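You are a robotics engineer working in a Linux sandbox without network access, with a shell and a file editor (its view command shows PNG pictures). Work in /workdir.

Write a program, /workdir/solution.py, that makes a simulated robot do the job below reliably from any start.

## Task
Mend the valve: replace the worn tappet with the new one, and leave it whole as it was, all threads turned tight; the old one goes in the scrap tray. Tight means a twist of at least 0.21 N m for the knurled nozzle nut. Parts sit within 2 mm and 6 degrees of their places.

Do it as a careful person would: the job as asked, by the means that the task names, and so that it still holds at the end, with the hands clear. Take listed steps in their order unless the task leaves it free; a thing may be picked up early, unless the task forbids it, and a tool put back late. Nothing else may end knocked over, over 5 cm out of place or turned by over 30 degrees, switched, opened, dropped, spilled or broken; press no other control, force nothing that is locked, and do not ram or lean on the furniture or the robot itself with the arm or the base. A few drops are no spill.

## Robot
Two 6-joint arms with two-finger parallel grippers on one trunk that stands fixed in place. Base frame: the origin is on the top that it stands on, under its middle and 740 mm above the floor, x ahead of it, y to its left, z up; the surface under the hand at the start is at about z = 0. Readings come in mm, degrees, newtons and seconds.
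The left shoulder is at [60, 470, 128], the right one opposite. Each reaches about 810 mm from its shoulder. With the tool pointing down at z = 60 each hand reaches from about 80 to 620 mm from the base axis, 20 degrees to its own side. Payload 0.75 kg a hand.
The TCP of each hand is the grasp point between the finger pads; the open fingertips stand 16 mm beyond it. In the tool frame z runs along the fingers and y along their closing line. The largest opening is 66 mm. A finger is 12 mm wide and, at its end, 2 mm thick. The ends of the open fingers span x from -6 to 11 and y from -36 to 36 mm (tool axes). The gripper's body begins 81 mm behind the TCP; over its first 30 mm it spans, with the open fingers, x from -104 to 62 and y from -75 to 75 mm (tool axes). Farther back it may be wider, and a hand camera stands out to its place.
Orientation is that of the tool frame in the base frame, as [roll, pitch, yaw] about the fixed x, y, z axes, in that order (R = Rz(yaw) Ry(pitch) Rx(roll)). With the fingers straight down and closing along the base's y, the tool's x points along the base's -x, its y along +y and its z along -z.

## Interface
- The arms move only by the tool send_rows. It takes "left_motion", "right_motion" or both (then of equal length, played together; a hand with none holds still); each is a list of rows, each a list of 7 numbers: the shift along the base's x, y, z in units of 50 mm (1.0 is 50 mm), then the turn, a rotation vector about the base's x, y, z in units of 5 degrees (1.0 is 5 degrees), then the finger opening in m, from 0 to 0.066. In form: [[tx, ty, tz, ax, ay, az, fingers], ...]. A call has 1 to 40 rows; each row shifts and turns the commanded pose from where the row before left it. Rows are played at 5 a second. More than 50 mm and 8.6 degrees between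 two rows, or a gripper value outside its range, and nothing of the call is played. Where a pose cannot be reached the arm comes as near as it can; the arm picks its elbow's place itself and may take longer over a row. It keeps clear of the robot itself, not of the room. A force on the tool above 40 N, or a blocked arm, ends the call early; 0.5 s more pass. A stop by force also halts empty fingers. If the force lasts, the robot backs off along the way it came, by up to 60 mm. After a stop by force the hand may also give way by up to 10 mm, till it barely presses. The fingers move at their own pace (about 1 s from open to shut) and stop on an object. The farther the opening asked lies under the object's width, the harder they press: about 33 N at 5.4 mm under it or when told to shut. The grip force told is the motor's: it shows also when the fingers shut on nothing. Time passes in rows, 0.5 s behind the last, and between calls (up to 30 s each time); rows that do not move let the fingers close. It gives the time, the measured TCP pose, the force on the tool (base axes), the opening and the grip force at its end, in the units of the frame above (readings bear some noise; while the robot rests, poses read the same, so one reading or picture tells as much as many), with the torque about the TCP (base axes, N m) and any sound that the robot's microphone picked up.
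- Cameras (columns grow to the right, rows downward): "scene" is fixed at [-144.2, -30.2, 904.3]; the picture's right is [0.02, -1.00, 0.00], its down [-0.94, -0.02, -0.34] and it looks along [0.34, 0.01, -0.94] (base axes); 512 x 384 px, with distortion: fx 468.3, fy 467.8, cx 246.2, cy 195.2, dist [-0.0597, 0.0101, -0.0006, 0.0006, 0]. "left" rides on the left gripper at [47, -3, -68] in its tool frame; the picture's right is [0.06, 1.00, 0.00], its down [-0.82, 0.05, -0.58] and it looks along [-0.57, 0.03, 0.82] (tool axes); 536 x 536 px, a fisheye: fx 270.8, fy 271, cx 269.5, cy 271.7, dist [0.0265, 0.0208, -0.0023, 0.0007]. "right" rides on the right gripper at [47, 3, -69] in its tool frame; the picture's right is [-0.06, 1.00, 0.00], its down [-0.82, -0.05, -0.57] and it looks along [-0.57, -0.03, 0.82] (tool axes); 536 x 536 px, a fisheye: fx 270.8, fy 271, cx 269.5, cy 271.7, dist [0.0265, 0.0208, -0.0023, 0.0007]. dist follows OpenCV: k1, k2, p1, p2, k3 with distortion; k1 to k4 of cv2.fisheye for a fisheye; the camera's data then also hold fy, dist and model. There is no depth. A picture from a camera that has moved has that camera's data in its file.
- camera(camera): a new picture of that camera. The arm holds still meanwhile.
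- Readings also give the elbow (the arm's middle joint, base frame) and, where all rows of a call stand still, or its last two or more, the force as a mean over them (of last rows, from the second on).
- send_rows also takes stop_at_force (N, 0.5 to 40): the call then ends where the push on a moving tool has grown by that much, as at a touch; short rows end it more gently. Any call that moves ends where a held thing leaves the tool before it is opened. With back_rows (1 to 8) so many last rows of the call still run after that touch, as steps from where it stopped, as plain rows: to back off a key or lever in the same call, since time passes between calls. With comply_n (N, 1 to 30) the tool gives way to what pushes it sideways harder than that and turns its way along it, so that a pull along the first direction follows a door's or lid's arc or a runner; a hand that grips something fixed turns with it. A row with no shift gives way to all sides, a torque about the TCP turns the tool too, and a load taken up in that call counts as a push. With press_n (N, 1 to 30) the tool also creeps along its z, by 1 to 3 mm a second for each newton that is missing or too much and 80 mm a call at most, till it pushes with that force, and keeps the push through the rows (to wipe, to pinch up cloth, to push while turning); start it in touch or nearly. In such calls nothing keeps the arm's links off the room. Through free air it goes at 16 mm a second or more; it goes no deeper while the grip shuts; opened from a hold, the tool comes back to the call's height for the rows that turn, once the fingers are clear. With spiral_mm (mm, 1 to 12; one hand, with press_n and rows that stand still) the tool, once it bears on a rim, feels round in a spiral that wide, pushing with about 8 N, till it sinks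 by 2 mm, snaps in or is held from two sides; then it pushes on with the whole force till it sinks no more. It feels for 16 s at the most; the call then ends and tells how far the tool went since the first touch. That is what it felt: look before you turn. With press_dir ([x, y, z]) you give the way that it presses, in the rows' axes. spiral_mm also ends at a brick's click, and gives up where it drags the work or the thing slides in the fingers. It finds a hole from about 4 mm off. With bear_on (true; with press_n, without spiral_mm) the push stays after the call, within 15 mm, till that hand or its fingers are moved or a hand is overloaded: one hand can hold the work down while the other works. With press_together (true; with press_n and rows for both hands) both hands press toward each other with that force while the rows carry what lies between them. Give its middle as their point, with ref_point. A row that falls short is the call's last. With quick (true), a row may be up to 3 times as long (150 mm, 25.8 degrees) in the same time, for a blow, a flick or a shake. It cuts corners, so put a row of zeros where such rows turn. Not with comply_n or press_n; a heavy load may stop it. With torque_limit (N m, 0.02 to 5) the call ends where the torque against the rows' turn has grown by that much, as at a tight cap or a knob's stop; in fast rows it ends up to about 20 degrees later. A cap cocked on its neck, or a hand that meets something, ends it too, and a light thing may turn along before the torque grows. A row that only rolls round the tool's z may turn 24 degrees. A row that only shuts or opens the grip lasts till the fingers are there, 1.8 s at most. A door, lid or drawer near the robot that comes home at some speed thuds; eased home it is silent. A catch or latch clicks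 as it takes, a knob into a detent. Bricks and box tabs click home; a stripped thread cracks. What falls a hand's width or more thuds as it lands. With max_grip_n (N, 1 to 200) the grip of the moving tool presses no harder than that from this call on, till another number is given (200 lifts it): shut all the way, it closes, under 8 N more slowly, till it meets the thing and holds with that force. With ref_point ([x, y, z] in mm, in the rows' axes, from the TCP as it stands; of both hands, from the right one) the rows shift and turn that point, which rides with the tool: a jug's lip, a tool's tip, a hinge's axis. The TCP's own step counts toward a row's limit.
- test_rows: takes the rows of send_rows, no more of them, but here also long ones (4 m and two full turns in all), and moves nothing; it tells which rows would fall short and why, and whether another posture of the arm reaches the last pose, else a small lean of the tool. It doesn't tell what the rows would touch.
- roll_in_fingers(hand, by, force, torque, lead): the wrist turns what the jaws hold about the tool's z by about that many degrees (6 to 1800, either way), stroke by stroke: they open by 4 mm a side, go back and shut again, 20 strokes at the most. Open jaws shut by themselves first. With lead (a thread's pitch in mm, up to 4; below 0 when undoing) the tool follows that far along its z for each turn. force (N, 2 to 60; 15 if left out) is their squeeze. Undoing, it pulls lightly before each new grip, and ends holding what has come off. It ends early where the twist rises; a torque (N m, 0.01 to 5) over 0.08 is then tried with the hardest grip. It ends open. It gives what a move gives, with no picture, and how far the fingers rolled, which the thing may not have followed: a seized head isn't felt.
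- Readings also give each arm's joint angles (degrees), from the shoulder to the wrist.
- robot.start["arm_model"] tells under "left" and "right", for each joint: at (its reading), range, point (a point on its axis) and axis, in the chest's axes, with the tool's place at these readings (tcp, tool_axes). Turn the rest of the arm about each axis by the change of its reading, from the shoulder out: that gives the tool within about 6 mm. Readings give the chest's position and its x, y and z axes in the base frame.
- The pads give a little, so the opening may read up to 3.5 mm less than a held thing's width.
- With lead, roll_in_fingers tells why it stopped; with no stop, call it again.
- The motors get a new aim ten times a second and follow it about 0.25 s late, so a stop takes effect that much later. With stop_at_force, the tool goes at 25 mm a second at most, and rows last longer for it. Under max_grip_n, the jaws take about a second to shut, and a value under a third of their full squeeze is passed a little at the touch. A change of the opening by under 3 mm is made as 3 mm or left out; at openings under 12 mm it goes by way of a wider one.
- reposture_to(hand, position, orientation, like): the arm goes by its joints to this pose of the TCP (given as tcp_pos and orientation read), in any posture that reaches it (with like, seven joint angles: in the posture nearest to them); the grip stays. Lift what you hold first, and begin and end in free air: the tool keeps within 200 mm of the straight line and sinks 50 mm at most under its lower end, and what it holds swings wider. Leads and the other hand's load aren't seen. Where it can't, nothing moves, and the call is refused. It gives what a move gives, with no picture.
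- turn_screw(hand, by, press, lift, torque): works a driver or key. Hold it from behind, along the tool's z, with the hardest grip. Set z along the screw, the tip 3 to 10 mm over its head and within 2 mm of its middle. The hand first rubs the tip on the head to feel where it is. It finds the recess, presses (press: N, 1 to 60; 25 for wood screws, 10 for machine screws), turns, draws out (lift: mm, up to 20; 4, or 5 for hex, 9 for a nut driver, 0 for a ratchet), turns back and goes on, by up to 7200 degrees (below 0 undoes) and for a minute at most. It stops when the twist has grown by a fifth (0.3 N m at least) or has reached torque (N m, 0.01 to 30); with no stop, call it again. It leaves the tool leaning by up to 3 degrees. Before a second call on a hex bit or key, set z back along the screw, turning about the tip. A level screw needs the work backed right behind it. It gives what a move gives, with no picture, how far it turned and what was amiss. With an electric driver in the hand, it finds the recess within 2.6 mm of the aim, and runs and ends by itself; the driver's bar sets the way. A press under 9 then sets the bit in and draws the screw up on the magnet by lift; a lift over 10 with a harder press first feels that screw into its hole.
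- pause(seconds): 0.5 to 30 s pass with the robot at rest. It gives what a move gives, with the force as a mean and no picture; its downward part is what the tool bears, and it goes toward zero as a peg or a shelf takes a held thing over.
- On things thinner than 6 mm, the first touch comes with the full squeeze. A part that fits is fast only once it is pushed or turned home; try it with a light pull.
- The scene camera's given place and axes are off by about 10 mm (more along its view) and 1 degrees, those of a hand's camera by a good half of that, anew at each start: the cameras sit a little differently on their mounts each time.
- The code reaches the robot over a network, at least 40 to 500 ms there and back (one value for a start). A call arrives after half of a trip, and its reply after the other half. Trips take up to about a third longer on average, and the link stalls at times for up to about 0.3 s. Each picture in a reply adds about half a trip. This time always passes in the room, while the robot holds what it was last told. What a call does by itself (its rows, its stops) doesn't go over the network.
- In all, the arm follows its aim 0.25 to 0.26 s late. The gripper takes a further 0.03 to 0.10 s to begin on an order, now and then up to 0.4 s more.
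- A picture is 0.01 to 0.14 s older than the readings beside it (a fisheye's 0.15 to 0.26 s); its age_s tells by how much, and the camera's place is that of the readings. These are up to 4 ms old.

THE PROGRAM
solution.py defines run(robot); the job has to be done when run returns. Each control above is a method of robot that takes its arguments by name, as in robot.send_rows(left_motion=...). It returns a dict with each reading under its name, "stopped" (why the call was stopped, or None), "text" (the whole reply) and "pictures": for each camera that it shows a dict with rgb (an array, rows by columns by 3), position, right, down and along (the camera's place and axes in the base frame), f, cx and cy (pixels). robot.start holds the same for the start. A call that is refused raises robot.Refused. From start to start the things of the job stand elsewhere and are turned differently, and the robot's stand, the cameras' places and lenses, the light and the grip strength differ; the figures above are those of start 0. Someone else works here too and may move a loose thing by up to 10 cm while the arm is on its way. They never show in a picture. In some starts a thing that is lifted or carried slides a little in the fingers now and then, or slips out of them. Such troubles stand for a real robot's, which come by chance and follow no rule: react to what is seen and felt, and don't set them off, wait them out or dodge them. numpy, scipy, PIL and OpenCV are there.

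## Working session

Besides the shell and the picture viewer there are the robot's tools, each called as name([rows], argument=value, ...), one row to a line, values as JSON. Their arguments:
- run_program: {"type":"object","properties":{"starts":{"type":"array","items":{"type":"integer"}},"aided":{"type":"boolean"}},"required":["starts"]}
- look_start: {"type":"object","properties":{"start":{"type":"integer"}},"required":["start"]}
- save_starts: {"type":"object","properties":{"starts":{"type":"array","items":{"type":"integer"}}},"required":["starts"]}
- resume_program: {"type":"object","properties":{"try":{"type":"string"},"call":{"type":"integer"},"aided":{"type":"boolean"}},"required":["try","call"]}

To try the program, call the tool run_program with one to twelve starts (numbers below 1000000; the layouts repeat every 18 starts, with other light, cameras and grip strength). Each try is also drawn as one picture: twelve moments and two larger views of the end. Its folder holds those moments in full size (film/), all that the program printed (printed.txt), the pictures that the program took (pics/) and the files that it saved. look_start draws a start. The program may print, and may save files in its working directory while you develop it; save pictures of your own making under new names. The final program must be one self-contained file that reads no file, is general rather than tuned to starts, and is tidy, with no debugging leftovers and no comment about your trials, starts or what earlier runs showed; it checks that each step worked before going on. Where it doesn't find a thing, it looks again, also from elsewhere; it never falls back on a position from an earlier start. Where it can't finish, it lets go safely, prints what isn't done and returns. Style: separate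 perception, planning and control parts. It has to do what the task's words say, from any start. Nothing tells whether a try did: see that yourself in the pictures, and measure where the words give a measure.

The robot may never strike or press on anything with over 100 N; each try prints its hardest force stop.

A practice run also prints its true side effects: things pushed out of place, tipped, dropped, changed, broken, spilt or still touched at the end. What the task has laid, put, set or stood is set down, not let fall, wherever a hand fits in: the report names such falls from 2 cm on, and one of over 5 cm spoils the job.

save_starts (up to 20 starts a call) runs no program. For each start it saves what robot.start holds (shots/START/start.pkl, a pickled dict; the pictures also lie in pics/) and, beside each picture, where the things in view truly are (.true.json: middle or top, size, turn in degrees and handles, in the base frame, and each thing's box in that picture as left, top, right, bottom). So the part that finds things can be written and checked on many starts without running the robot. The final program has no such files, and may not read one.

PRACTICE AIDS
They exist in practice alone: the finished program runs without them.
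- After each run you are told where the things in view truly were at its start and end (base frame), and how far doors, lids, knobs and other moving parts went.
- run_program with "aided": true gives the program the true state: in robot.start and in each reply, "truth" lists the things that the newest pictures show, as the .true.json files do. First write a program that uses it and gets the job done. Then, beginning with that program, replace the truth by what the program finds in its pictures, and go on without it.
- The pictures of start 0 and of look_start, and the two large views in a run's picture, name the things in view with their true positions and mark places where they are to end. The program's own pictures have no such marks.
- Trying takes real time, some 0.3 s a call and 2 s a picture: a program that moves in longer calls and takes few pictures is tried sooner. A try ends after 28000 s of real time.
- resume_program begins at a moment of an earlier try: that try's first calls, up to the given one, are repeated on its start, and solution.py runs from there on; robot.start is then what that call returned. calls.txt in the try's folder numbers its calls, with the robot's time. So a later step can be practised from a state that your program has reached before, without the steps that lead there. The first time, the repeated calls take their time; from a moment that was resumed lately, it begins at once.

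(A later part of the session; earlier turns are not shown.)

```bash
cd /workdir && wc -l src/* && cat src/a_head.py src/b_perception.py
```

```text
  194 src/a_head.py
  347 src/b_perception.py
  141 src/c_finders.py
   90 src/d_arm_model.py
  120 src/e_planning.py
  236 src/f_control.py
  340 src/g_job.py
 1468 total
"""Replace the worn tappet of the jet valve.

Nut off, cap off, worn tappet into the scrap tray, new tappet in, cap on, nut tight.
Lengths are in mm and angles in degrees. The file has five parts: geometry,
perception, planning, control and the job itself.
"""
import itertools
from dataclasses import dataclass

import cv2
import numpy as np
from scipy.linalg import block_diag
from scipy.ndimage import map_coordinates, maximum_filter
from scipy.optimize import least_squares
from scipy.spatial.transform import Rotation


class Failure(Exception):
    """A step did not work."""


class Setback(Failure):
    """A step did not work, but it may be tried again."""


# ======================================================================== Geometry

UP = np.array([0.0, 0.0, 1.0])


def turn(vector):
    """Rotation matrix of a rotation vector."""
    return cv2.Rodrigues(np.radians(np.asarray(vector, float)))[0]


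def turn_vector(matrix):
    return Rotation.from_matrix(matrix).as_rotvec(degrees=True)


def unit(vector):
    return vector / np.linalg.norm(vector, axis=-1, keepdims=True)


def heading(azimuth):
    """Level unit vector(s) toward an azimuth."""
    a = np.radians(azimuth)
    return np.stack([np.cos(a), np.sin(a), 0 * a], -1)


def azimuth_of(vector):
    return np.degrees(np.arctan2(vector[1], vector[0]))


def swing(a, b):
    """The least rotation that takes direction a to direction b."""
    axis = np.cross(a, b)
    size = np.linalg.norm(axis)
    return turn(axis / max(size, 1e-9) * np.degrees(np.arctan2(size, np.dot(a, b))))


def pointing(azimuth, lean=0.0):
    """Tool orientation: fingers down, camera looking toward the azimuth, fingers leaning that way."""
    return turn(azimuth * UP) @ turn([0, -lean, 0]) @ np.diag([-1.0, 1.0, -1.0])


def grid(*axes):
    return np.stack(np.meshgrid(*axes, indexing="ij"), -1).reshape(-1, len(axes))


def span(reach, step):
    return np.arange(-reach, reach + step / 2, step)


class Pose:
    """A place p and an orientation R."""

    def __init__(self, p=(0, 0, 0), R=np.eye(3)):
        self.p, self.R = np.array(p, float), np.array(R, float)

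    @classmethod
    def of_reading(cls, place, angles):
        return cls(place, Rotation.from_euler("xyz", angles, degrees=True).as_matrix())

    def __matmul__(self, other):
        if isinstance(other, Pose):
            return Pose(self.p + self.R @ other.p, self.R @ other.R)
        return self.p + np.asarray(other, float) @ self.R.T

    def inverse(self):
        return Pose(-self.p @ self.R, self.R.T)

    def shifted(self, shift):
        return Pose(self.p + shift, self.R)

    def nudged(self, change):
        """Shifted by change[:3] and turned about its own place by change[3:]."""
        return Pose(self.p + change[:3], turn(change[3:]) @ self.R)

    def change_from(self, other):
        return np.r_[self.p - other.p, turn_vector(self.R @ other.R.T)]

    def steps_to(self, goal, shift, angle):
        """Poses along the straight way to the goal, at most this shift and this angle apart."""
        change = goal.change_from(self)
        count = int(max(np.linalg.norm(change[:3]) / shift, np.linalg.norm(change[3:]) / angle)) + 1
        return [self.nudged(change * k / count) for k in range(1, count + 1)]

    @property
    def axis(self):
        return self.R[:, 2]

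    @property
    def tilt(self):
        return np.degrees(np.arccos(np.clip(self.axis[2], -1, 1)))


@dataclass
class Box:
    """A box about its pose, with half its size along each axis, grown all round by a rounding."""
    pose: Pose
    half: np.ndarray
    rounding: float = 0.0

    @classmethod
    def between(cls, frame, low, high):
        return cls(frame @ Pose(np.add(low, high) / 2), np.subtract(high, low) / 2)

    @classmethod
    def around(cls, points, height):
        """The standing box around these points, with x along its longer side."""
        middle, size, angle = cv2.minAreaRect(points[:, :2].astype(np.float32))
        yaw = angle + 90 * (size[1] > size[0])
        return cls(Pose((*middle, height / 2), turn(yaw * UP)), np.array([max(size), min(size), height]) / 2)

    def distance(self, points):
        beyond = np.abs(self.pose.inverse() @ points) - self.half
        return np.linalg.norm(np.maximum(beyond, 0), axis=-1) + np.minimum(beyond.max(-1), 0) - self.rounding


@dataclass(frozen=True)
class Part:
    """A turned part. Its frame stands at the middle of its lower end, z along its axis."""
    name: str
    sections: tuple  # coaxial cylinders: (radius, from z, to z)
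    channel: str     # the picture channel in which it stands out
    colour: tuple    # the range of that channel on it
    grip: tuple      # where it is held: its axis at this x of the tool, the TCP at this z of the part
    seat: float      # height of its lower end in the whole valve

    @property
    def widest(self):
        return max(self.sections)

    @property
    def radius(self):
        return self.widest[0]

    @property
    def length(self):
        return self.sections[-1][2]

    @property
    def opening(self):
        return 2 * self.radius + 15

    def box(self, pose):
        return Box.between(pose, (-self.radius, -self.radius, 0), (self.radius, self.radius, self.length))

    def surface(self):
        rim = heading(np.arange(0, 360, 20))
        return np.concatenate([radius * rim + z * UP for radius, *ends in self.sections for z in ends])


TAPPET_SECTIONS = ((4.0, 0, 28), (7.4, 28, 38), (2.0, 38, 48))
CAP_SECTIONS = ((10.4, 0, 14), (5.25, 14, 20.8), (4.2, 20.8, 24), (2.3, 24, 30))
NUT = Part("nut", ((16.4, 0, 28),), "blue", (0.15, 9), (0, 23), 84)
CAP = Part("cap", CAP_SECTIONS, "brass", (0.45, 9), (2, 20.5), 94)
WORN = Part("worn tappet", TAPPET_SECTIONS, "warm", (0.22, 0.7), (2, 48.5), 66)
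NEW = Part("new tappet", TAPPET_SECTIONS, "warm", (0.045, 0.18), (2, 46), 66)
NECK_TOP, COLLAR_TOP, SKIRT_TOP = 94.0, 104.0, 108.0
THREAD_PITCH, THREAD_LENGTH = 1.5, 6.3
TRAY_FLOOR, TRAY_RIM, TRAY_HALF = 4.0, 22.0, (60, 45)
BLOCK_TOP, BLOCK_HALF = 34.0, (46, 24.5)
LEAFLET_LEAN, LEAFLET_HALF = 25.0, (20, 300, 150)

# The valve body in its fixture, as boxes (low corner, high corner) about the valve's axis.
PLATE = ((-42.5, -66, 0), (42.5, 66, 10.3))
FIXTURE_BOXES = (
    ((-18.5, -18.5, 10), (18.5, 18.5, 81)),
    ((-22, -34, 10), (22, -18, 49)),
    ((-22, 18, 10), (22, 34, 49)),
    ((17, -6, 58), (38, 6, 74)),
    ((-6, -41, 22), (6, 41, 36)),
)


# ====================================================================== Perception

LEAST_CONTRAST = {"blue": 0.08, "warm": 0.025, "plate": 0.025, "gold": 0.06, "yellow": 0.1, "dark": 0.08}
EDGE_BLEED = {"plate": -1.2, "yellow": 0.85, "blue": 0.15}  # pixels by which a colour's edge shows outside its place
# Corners of a finger in the tool frame, y counted from its pad.
FINGER = np.array([[-2.2, 0, 16], [7.6, 0, 16], [-25.5, 6.4, -48.5], [7.6, 2, 16],
                   [18.8, 26.7, -40.5], [-19.8, 7.85, -62.5], [-19.8, 7.85, -68.5]])


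def sample(image, uv):
    return map_coordinates(image, [uv[..., 1], uv[..., 0]], order=1, mode="nearest")


def camera_pose(data):
    """The camera's pose as the readings have it."""
    axes = np.transpose([data["right"], data["down"], data["along"]])
    return Pose(data["position"], Rotation.from_matrix(axes).as_matrix())


def table_colour(rgb, expected=None):
    """The table's colour: the dominant hue in the picture's near half, or the one near the expected."""
    pixels = rgb[20:300:3, 60:480:3].reshape(-1, 3).astype(float)
    pixels = pixels[(pixels.sum(1) > 120) & (pixels.max(1) < 250)]
    hues = pixels / pixels.sum(1, keepdims=True)
    hue = np.median(hues, 0) if expected is None else expected / expected.sum()
    colour = expected
    for width in (0.025, 0.015, 0.01):
        near = np.linalg.norm(hues - hue, axis=1) < width
        if near.sum() > 200:
            hue, colour = hues[near].mean(0), pixels[near].mean(0)
    return np.median(pixels, 0) if colour is None else colour


class Picture:
    """A hand camera's picture, with its colours taken relative to the table's."""

    def __init__(self, data, gap, expected_table=None):
        self.data, self.gap = data, gap
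        self.table = table_colour(data["rgb"], expected_table)
        smooth = cv2.GaussianBlur(data["rgb"].astype(np.float32), (0, 0), 0.7)
        r, g, b = cv2.split(smooth / self.table.astype(np.float32))
        self.channels = {
            "dark": -(r + g + b) / 3,
            "blue": b - r,
            "gold": r - b,
            "yellow": (r + g) / 2 - b,
            "warm": (r - b) / (r + b + 0.2),  # free of shadows; steel and white read about 0.1
            "brass": (g - b) / (g + b + 0.2) * 2,
            "red": (r - g) / (r + g + 0.2),
        }
        self.channels["plate"] = self.channels["warm"]
        rows, columns = np.indices(r.shape)
        self.outside = np.hypot(columns - data["cx"], rows - data["cy"]) > 1.09 * data["f"]
        self.outside[:5] = self.outside[-5:] = self.outside[:, :5] = self.outside[:, -5:] = True
        self.blind = self.outside
        self.camera = None  # the camera's pose in the base frame, as far as it is known

    def project(self, points, camera):
        local = (points - camera.p) @ camera.R
        off_axis = np.maximum(np.hypot(local[..., 0], local[..., 1]), 1e-9)
        angle = np.arctan2(off_axis, local[..., 2])
        scale = angle * np.polyval([*self.data["dist"][3::-1], 1], np.minimum(angle, 1.3) ** 2) / off_axis
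        focal = [self.data["f"], self.data["fy"]]
        return [self.data["cx"], self.data["cy"]] + focal * local[..., :2] * scale[..., None]

    def shows(self, uv, mask=None):
        mask = self.blind if mask is None else mask
        index = np.clip(np.round(uv).astype(int), 0, np.array(mask.shape[::-1]) - 1)
        return ~mask[index[..., 1], index[..., 0]]

    def blank_out(self, outlines):
        """Mark what lies within these closed outlines, in pixels, as not to be looked at."""
        mask = np.zeros(self.blind.shape, np.uint8)
        for outline in outlines:
            cv2.fillPoly(mask, [np.round(outline).astype(np.int32)], 1)
        self.blind = self.blind | (cv2.dilate(mask, np.ones((7, 7), np.uint8)) > 0)

    def blank_out_part(self, part, held, mount):
        self.blank_out([cv2.convexHull(self.project(held @ part.surface(), mount).astype(np.float32))])

    def blank_out_fingers(self, mount):
        outlines = []
        for side in (1, -1):
            c = (FINGER + [0, self.gap / 2, 0]) * [1, side, 1]
            corners = [c[6] + [0, 0, -30], c[2], c[0], c[1], c[3], c[4] + [8, 0, 0],
                       c[4] + [8, side * 40, 0], c[4] + [-10, side * 60, -50]]
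            outlines.append(np.concatenate([np.linspace(a, b, 8) for a, b in zip(corners, corners[1:])]))
        self.blank_out(self.project(outline, mount) for outline in outlines)


# ------------------------------------------------------------------ model edges

@dataclass
class Edges:
    """Points on a model's edges; the channel's value falls when crossing one outward."""
    points: np.ndarray
    tangents: np.ndarray
    outward: np.ndarray
    channels: np.ndarray

    def __add__(self, other):
        return Edges(*(np.concatenate(pair) for pair in zip(vars(self).values(), vars(other).values())))

    def __getitem__(self, keep):
        return Edges(*(field[keep] for field in vars(self).values()))


def joined(pieces):
    return sum(pieces[1:], pieces[0])


def line_edge(a, b, outward, count, channel, ends=(0.06, 0.94)):
    a, b = np.array(a, float), np.array(b, float)
    points = a + np.linspace(*ends, count)[:, None] * (b - a)
    return Edges(points, np.tile(unit(b - a), (count, 1)), np.tile(np.array(outward, float), (count, 1)),
                 np.full(count, channel))


def arc_edge(radius, z, angles, count, channel, axial=0):
    a = np.linspace(*angles, count)
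    return Edges(radius * heading(a) + z * UP, heading(a + 90), heading(a) + axial * UP, np.full(count, channel))


def cylinder_edges(section, eye, channel, spacing=2.1):
    """The outline of a cylinder about the z axis, as the eye sees it."""
    radius, low, high = section
    facing = azimuth_of(eye)
    half = np.degrees(np.arccos(min(radius / np.hypot(*eye[:2]), 1)))
    near, far = (facing - 0.9 * half, facing + 0.9 * half), (facing + half, facing + 360 - half)
    pieces = []
    for z, end in ((low, -1), (high, 1)):
        angles = far if end * (eye[2] - z) > 0 else near
        count = int(np.radians(angles[1] - angles[0]) * radius / spacing)
        pieces.append(arc_edge(radius, z, angles, count, channel, end))
    for out in heading(facing + np.array([half, -half])) if half > 0 else ():
        pieces.append(line_edge(radius * out + low * UP, radius * out + high * UP, out,
                                int(0.7 * (high - low) / spacing), channel, (0.15, 0.85)))
    return joined(pieces)


def hidden(points, eye, boxes=(), cylinders=()):
    """Which points lie behind one of the boxes or cylinders about the z axis."""
    ray = eye - points
    ray = np.where(np.abs(ray) < 1e-6, 1e-6, ray)
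    spans = [np.sort([(low - points) / ray, (high - points) / ray], axis=0) for low, high in np.array(boxes)]
    for radius, low, high in cylinders:
        a, b = (ray[:, :2] ** 2).sum(1), (points * ray)[:, :2].sum(1)
        root = np.sqrt(np.maximum(b * b - a * ((points[:, :2] ** 2).sum(1) - radius ** 2), 0))
        level = np.sort([(low - points[:, 2]) / ray[:, 2], (high - points[:, 2]) / ray[:, 2]], axis=0)
        spans.append(np.stack([[(-b - root) / a, (-b + root) / a], level], -1))
    result = np.zeros(len(points), bool)
    for enter, leave in spans:
        result |= (enter.max(1) < leave.min(1)) & (leave.min(1) > 0) & (enter.max(1) < 1)
    return result


def finger_edges(picture, eye):
    pieces = []
    for side in (1, -1):
        c = (FINGER + [0, picture.gap / 2, 0]) * [1, side, 1]
        pieces += [line_edge(c[0], c[1], [0, -side, 0.3], 4, "dark", (0.2, 0.8)),
                   line_edge(c[2], c[0], [-0.3, -side, 0], 16, "dark", (0.08, 0.97)),
                   line_edge(c[3], c[4], [1, 0, 1], 12, "dark", (0.05, 0.7)),
                   line_edge(c[5], c[6], [-0.3, -side, 0], 4, "dark", (0, 1))]
    return joined(pieces)


def fixture_edges(eye, nut_on):
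    """Edges of the plate, its label, the jaws, the valve body and, if it is screwed home, the nut."""
    plate_x, plate_y, foot_y, top = 42.5, 65.8, 64.5, 10.2
    label_x, label_y = {1: -28.0, -1: -38.7}, 34.2
    body, body_z, jaw_y, jaw_z = 17.8, 80.4, 19.5, 48.5
    pieces = []
    for s in (1, -1):
        beside = s * eye[0] > plate_x
        x, y, z = (plate_x, foot_y, 0) if beside else (plate_x, plate_y, top)
        pieces.append(line_edge([s * x, -y, z], [s * x, y, z], [s, 0, -3 * beside], 20, "plate"))
        beside = s * eye[1] > plate_y
        x, y, z = (plate_x, foot_y, 0) if beside else (plate_x, plate_y, top)
        pieces.append(line_edge([-x, s * y, z], [x, s * y, z], [0, s, -3 * beside], 14, "plate"))
        pieces.append(line_edge([label_x[s], -label_y, top], [label_x[s], label_y, top], [s, 0, 0], 12, "yellow"))
        pieces.append(line_edge([label_x[1], s * label_y, top], [label_x[-1], s * label_y, top], [0, s, 0], 3,
                                "yellow", (0.25, 0.75)))
        if s * eye[0] < body:
            pieces.append(line_edge([s * body, -body, body_z], [s * body, body, body_z], [s, 0, 0], 8, "dark"))
        if s * eye[1] < body:
            pieces.append(line_edge([-body, s * body, body_z], [body, s * body, body_z], [0, s, 0], 8, "dark"))
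        if s * eye[1] > jaw_y + 5:
            pieces.append(line_edge([-14, s * jaw_y, jaw_z], [14, s * jaw_y, jaw_z], [0, s, 0], 6, "dark"))
        for t in (1, -1):
            if (s * eye[0] > body) != (t * eye[1] > body):
                pieces.append(line_edge([s * body, t * body, 50], [s * body, t * body, body_z], [s, t, 0], 5, "dark"))
    if nut_on:
        pieces.append(cylinder_edges((NUT.radius, NUT.seat + 0.8, NUT.seat + NUT.length), eye, "blue"))
    edges = joined(pieces)
    toward_eye = edges.points + 3 * unit(eye - edges.points) + 1.5 * unit(edges.outward)
    stack = [(NUT.radius, NUT.seat, 112), (6, 112, 124)] if nut_on else [(12, 81, SKIRT_TOP), (6, SKIRT_TOP, 122)]
    return edges[~hidden(toward_eye, eye, FIXTURE_BOXES, stack)]


def part_edges(part, eye):
    """The outline of a part. The new tappet's sides mirror the table, so only its collar's top counts."""
    if part is NEW:
        radius, _, top = part.widest
        edges, sections = arc_edge(radius, top, (0, 350), 36, part.channel), part.sections[2:]
    elif part is CAP:
        edges, sections = cylinder_edges(part.widest, eye, "gold", 1.3), part.sections
    else:
        sections = part.sections
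        edges = joined([cylinder_edges(section, eye, part.channel, 1.5) for section in sections[:2]])
    just_outside = edges.points + 0.8 * unit(edges.outward)
    edges = edges[~hidden(eye + 2 * (just_outside - eye), eye, (), sections)]
    if part is CAP:
        radius, shoulder, top = part.sections[1]
        near_side = azimuth_of(eye) + np.array([-65, 65])
        border = arc_edge(radius, top, near_side, 10, "gold")
        border.outward[:] = UP - 0.5 * border.outward
        edges += border + arc_edge(part.radius, shoulder - 1, near_side, 14, "gold")
    return edges


# ------------------------------------------------------------------ fitting

@dataclass
class Fit:
    change: np.ndarray      # from the guess to what was found
    covariance: np.ndarray
    matched: int            # edge points found where the model has them
    support: float          # their share of those that should show

    @property
    def sound(self):
        return self.matched > 60 and self.support > 0.55


def image_edges(picture, camera, edges):
    """Where the edges fall in the picture, and their outward normals there."""
    uv = picture.project(edges.points, camera)
    along = unit(picture.project(edges.points + 0.05 * edges.tangents, camera) - uv + 1e-12)
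    normals = np.stack([-along[:, 1], along[:, 0]], -1)
    out = picture.project(edges.points + 0.05 * edges.outward, camera) - uv
    return uv, normals * np.sign((out * normals).sum(1))[:, None]


def strongest_fall(image, uv, normals, reach):
    """Along each normal, the offset of the image's strongest fall within reach, and its size."""
    offsets = span(reach + 2, 0.5)
    across = np.stack([-normals[:, 1], normals[:, 0]], -1)[:, None]
    line = uv[:, None] + offsets[None, :, None] * normals[:, None]
    profile = sum(sample(image, line + k * across) for k in (-1, 0, 1)) / 3
    fall, offsets = profile[:, :-4] - profile[:, 4:], offsets[2:-2]
    weight = np.exp(-0.5 * (offsets / reach) ** 2) * (np.abs(offsets) <= reach)
    k, i = np.arange(len(uv)), np.clip(np.argmax(fall * weight, 1), 2, len(offsets) - 3)
    for _ in range(2):
        i = np.clip(i - 1 + np.argmax([fall[k, i - 1], fall[k, i], fall[k, i + 1]], 0), 2, len(offsets) - 3)
    a, b, c = fall[k, i - 2], fall[k, i], fall[k, i + 2]
    peak = offsets[i] + np.clip(0.5 * (a - c) / np.minimum(a - 2 * b + c, -1e-9), -1, 1)
    return peak, np.where((b >= a) & (b >= c), b, 0)


def best_shift(picture, camera, edges, shifts, width=2.5):
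    """The shift of the model at which its edges show best, and how well (0 to 1)."""
    _, normals = image_edges(picture, camera, edges)
    uv = picture.project(edges.points + shifts[:, None], camera)
    score = np.zeros(uv.shape[:2])
    for name in set(edges.channels):
        mine, image = edges.channels == name, picture.channels[name]
        step = width * normals[mine]
        fall = sample(image, uv[:, mine] - step) - sample(image, uv[:, mine] + step)
        score[:, mine] = np.clip(fall / (3 * LEAST_CONTRAST[name]), -0.3, 1)
    total = (score * picture.shows(uv)).sum(1) / max(len(normals), 1)
    return shifts[total.argmax()], total.max()


def match_edges(picture, camera, edges, reach):
    """The model points that were found, the places where they were, the normals, and how many should show."""
    uv, normals = image_edges(picture, camera, edges)
    shown = picture.shows(uv)
    found = np.zeros(len(uv), bool)
    for name in set(edges.channels):
        mine = edges.channels == name
        offset, fall = strongest_fall(picture.channels[name], uv[mine], normals[mine], reach)
        uv[mine] += (offset - EDGE_BLEED.get(name, 0))[:, None] * normals[mine]
        found[mine] = fall > LEAST_CONTRAST[name]
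    found &= shown
    return edges.points[found], uv[found], normals[found], shown.sum()


def fit_edges(pictures, cameras, model, spread, start=np.zeros(6), reaches=(6, 4, 3, 2, 2)):
    """Fit six numbers, of which cameras(change) gives each camera's pose in the model's frame."""
    change, prior = np.array(start, float), np.diag(1 / np.square(spread))

    def misses(change):
        return np.concatenate([((picture.project(points, camera) - uv) * normals).sum(1) for
                               picture, camera, (points, uv, normals, _) in zip(pictures, cameras(change), matches)])

    for reach in reaches:
        matches = [match_edges(picture, camera, model(picture, camera.p), reach)
                   for picture, camera in zip(pictures, cameras(change))]
        scale = max(0.4, reach / 4)
        for _ in range(3):
            miss = misses(change)
            slope = np.stack([(misses(change + 0.01 * step) - miss) / 0.01 for step in np.eye(6)], 1)
            weighted = slope.T / (4 * (scale ** 2 + miss ** 2))
            information = weighted @ slope + prior
            change -= np.linalg.solve(information, weighted @ miss + prior @ change)
    matched = int((np.abs(misses(change)) < 1).sum())
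    return Fit(change, np.linalg.inv(information), matched, matched / max(sum(m[3] for m in matches), 1))


def fit_mount(pictures, nominal):
    """The camera's true pose on the hand, from the fingers' edges at different openings."""
    shift, _ = best_shift(pictures[0], nominal, finger_edges(pictures[0], None)[::2],
                          grid(span(14, 1), span(12, 1), span(14, 2)))
    fit = fit_edges(pictures, lambda change: [nominal.nudged(change)] * len(pictures), finger_edges,
                    (5, 5, 5, 0.5, 0.5, 0.5), np.r_[-shift, 0, 0, 0])
    return nominal.nudged(fit.change) if fit.support > 0.6 else None


def fit_tool(picture, tool, mount, fixture, nut_on, doubt):
    """The tool's true pose near a guess that is good to about doubt, from the look of the fixture."""
    def cameras(change):
        return [fixture.inverse() @ tool.nudged(change) @ mount]

    camera, = cameras(np.zeros(6))
    shift, _ = best_shift(picture, camera, fixture_edges(camera.p, nut_on),
                          grid(span(doubt, 1.5), span(doubt, 1.5), [0]))
    return fit_edges([picture], cameras, lambda _, eye: fixture_edges(eye, nut_on), (20, 20, 8, 3, 3, 4),
                     np.r_[-fixture.R @ shift, 0, 0, 0], (8, 6, 4, 3, 2, 2) if doubt > 6 else (4, 3, 2, 2))


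def fit_part(part, guess, pictures, cameras, spread, search=None):
    """A part's pose near a guess, and the fit. It is first sought in the last picture at the search shifts."""
    middle = Pose(np.mean(part.widest[1:]) * UP)

    def moved(change):
        return (guess @ middle).nudged(change) @ middle.inverse()

    start = np.zeros(6)
    if search is not None:
        camera = guess.inverse() @ cameras[-1]
        start[:3] = guess.R @ best_shift(pictures[-1], camera, part_edges(part, camera.p), search @ guess.R)[0]
    fit = fit_edges(pictures, lambda change: [moved(change).inverse() @ camera for camera in cameras],
                    lambda _, eye: part_edges(part, eye), spread, start, (5, 3, 2, 2))
    return moved(fit.change), fit
```

```bash
cd /workdir && cat src/c_finders.py
```

```text
# ------------------------------------------------------------------ finding things

class TopView:
    """A picture redrawn as the map of a level plane."""

    def __init__(self, picture, z, centre=(160, 0), reach=(220, 420), step=2.0):
        self.picture, self.step = picture, step
        xs, ys = (middle + span(half, step) for middle, half in zip(centre, reach))
        self.points = grid(xs, ys, [z]).reshape(len(xs), len(ys), 3)
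        self.uv = picture.project(self.points, picture.camera)
        self.shown = picture.shows(self.uv)

    def __getitem__(self, channel):
        return sample(self.picture.channels[channel], self.uv)

    def disc(self, radius):
        size = 2 * int(round(radius / self.step)) + 1
        return cv2.getStructuringElement(cv2.MORPH_ELLIPSE, (size, size))

    def blobs(self, mask, radius, gaps=0):
        """The mask's patches that hold a disc of this radius, as points, the largest first."""
        mask = cv2.morphologyEx((mask & self.shown).astype(np.uint8), cv2.MORPH_CLOSE, self.disc(gaps))
        count, labels = cv2.connectedComponents(cv2.morphologyEx(mask, cv2.MORPH_OPEN, self.disc(radius)))
        return sorted((self.points[labels == k] for k in range(1, count)), key=len, reverse=True)

    def bare(self):
        """Where the bare table shows."""
        return self.shown & (np.abs(self["warm"]) < 0.045) & (self["red"] < 0.05) & (self["dark"] < -0.3)

    def coloured(self, part):
        values = self[part.channel]
        return self.shown & (values > part.colour[0]) & (values < part.colour[1])

    def pale(self):
        """Where paper, white plastic or bright steel shows."""
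        return self.shown & (self["warm"] > 0.06) & (self["red"] < 0.2) & (self["dark"] < -0.5)


def find_fixture(picture, tool, mount):
    """The tool's pose in the fixture's frame, and the fit; sought under every blue thing of the nut's size."""
    picture.camera = tool @ mount
    view = TopView(picture, NUT.seat + NUT.length)
    guesses = []
    for blob in view.blobs(view["blue"] > 0.3, 8, 8)[:8]:
        for yaw in range(0, 360, 8):
            fixture = Pose(blob.mean(0) * [1, 1, 0], turn(yaw * UP))
            camera = fixture.inverse() @ picture.camera
            shift, score = best_shift(picture, camera, fixture_edges(camera.p, True)[::2],
                                      grid(span(18, 3), span(18, 3), [0]), 3.5)
            guesses.append((score, fixture @ Pose(shift)))
    guesses.sort(key=lambda guess: -guess[0])
    fixtures = [fixture @ Pose(R=turn(half * UP)) for _, fixture in guesses[:4] for half in (0, 180)]
    fits = [(fixture, fit_tool(picture, tool, mount, fixture, True, 9)) for fixture in fixtures]
    fits = [(fixture.inverse() @ tool.nudged(fit.change), fit) for fixture, fit in fits if fit.sound]
    return max(fits, key=lambda found: found[1].matched, default=None)


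def find_box(pictures, half, height, coloured):
    """The standing box of this size and colour, from the picture that shows it best."""
    boxes = []
    for picture in pictures:
        view = TopView(picture, height)
        boxes += [Box.around(blob, height) for blob in view.blobs(coloured(view), 10, 8)]
    box = min(boxes, key=lambda box: np.abs(box.half[:2] - half).sum(), default=None)
    return box if box and np.abs(box.half[:2] - half).max() < 7 else None


def find_tray(pictures):
    return find_box(pictures, TRAY_HALF, TRAY_RIM, lambda view: view["red"] > 0.25)


def find_block(pictures):
    """The white block that spare tappets come in."""
    return find_box(pictures, BLOCK_HALF, BLOCK_TOP, TopView.pale)


def find_leaflet(pictures):
    """The standing leaflet, from the line where its paper meets the table."""
    feet = []
    for picture in pictures:
        view = TopView(picture, 0, (330, 0), (220, 420))
        paper = cv2.morphologyEx(view.pale().astype(np.uint8), cv2.MORPH_OPEN, view.disc(6)) > 0
        bare = view.bare()
        feet.append(view.points[4:-6][bare[:-10] & paper[4:-6] & ~paper[3:-7] & paper[10:]])
    feet = np.concatenate(feet)
    best = feet[:0]
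    for yaw in span(30, 1):
        depth = feet @ heading(yaw)
        for line in np.arange(110, 500, 2):
            near = np.abs(depth - line) < 4
            if near.sum() > len(best):
                best, facing = feet[near], yaw
    if len(best) < 90:
        return None
    foot = Pose(best.mean(0), turn(facing * UP) @ turn([0, LEAFLET_LEAN, 0]))
    return Box(foot @ Pose((20, 0, LEAFLET_HALF[2])), np.array(LEAFLET_HALF))


def likely_places(part, picture, centre, reach):
    """Where the part may stand: spots of its colour and size amid bare table, the clearest first."""
    radius, _, top = part.widest
    view = TopView(picture, top, centre[:2], reach, 1.0)
    disc = view.disc(0.8 * radius).astype(np.float32)
    inside = cv2.filter2D(view.coloured(part).astype(np.float32), -1, disc / disc.sum())
    ring = np.round((1.25 * radius + 2) * heading(np.arange(0, 360, 15))[:, :2]).astype(int)
    bare = view.bare()
    around = np.mean([np.roll(bare, shift, (0, 1)) for shift in ring], axis=0)
    score = cv2.GaussianBlur(inside * around * (inside > 0.45), (0, 0), 1.5)
    peaks = (score > 0.27) & (score == maximum_filter(score, int(2 * radius)))
    return view.points[peaks][np.argsort(-score[peaks])] * [1, 1, 0]


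def colour_share(part, pose, picture, camera):
    """How much of the top of the part's widest section has its colour, where it shows."""
    radius, _, top = part.widest
    ring = np.concatenate([share * radius * heading(np.arange(0, 360, 15)) for share in (0.65, 0.8)])
    uv = picture.project(pose @ (ring + top * UP), camera)
    values = sample(picture.channels[part.channel], uv[picture.shows(uv)])
    return np.sum((values > part.colour[0]) & (values < part.colour[1])) / max(len(values), 12)


def shows_part(part, pose, fit, picture, camera):
    """Whether the picture bears out a fit. Much else has the new tappet's colour, so it must show more edge."""
    return (fit.matched >= 12 and fit.support > (0.7 if part is NEW else 0.4)
            and colour_share(part, pose, picture, camera) > 0.5)


def find_upright(part, picture, guess, reach=4):
    """The pose of the part if it stands upright near the guessed place, else None."""
    pose, fit = fit_part(part, Pose(guess), [picture], [picture.camera], (6, 6, 0.7, 0.3, 0.3, 0.1),
                         grid(span(reach, 1), span(reach, 1), [0]))
    return pose if shows_part(part, pose, fit, picture, picture.camera) else None


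def find_in_hand(part, picture, mount, guess):
    """The pose of a held part in the tool frame, near the one it had, else None."""
    pose, fit = fit_part(part, guess, [picture], [mount], (2, 0.4, 1.2, 0.4, 1.5, 0.1),
                         grid(span(6, 1), [0], [0]))
    return pose if shows_part(part, pose, fit, picture, mount) else None
```

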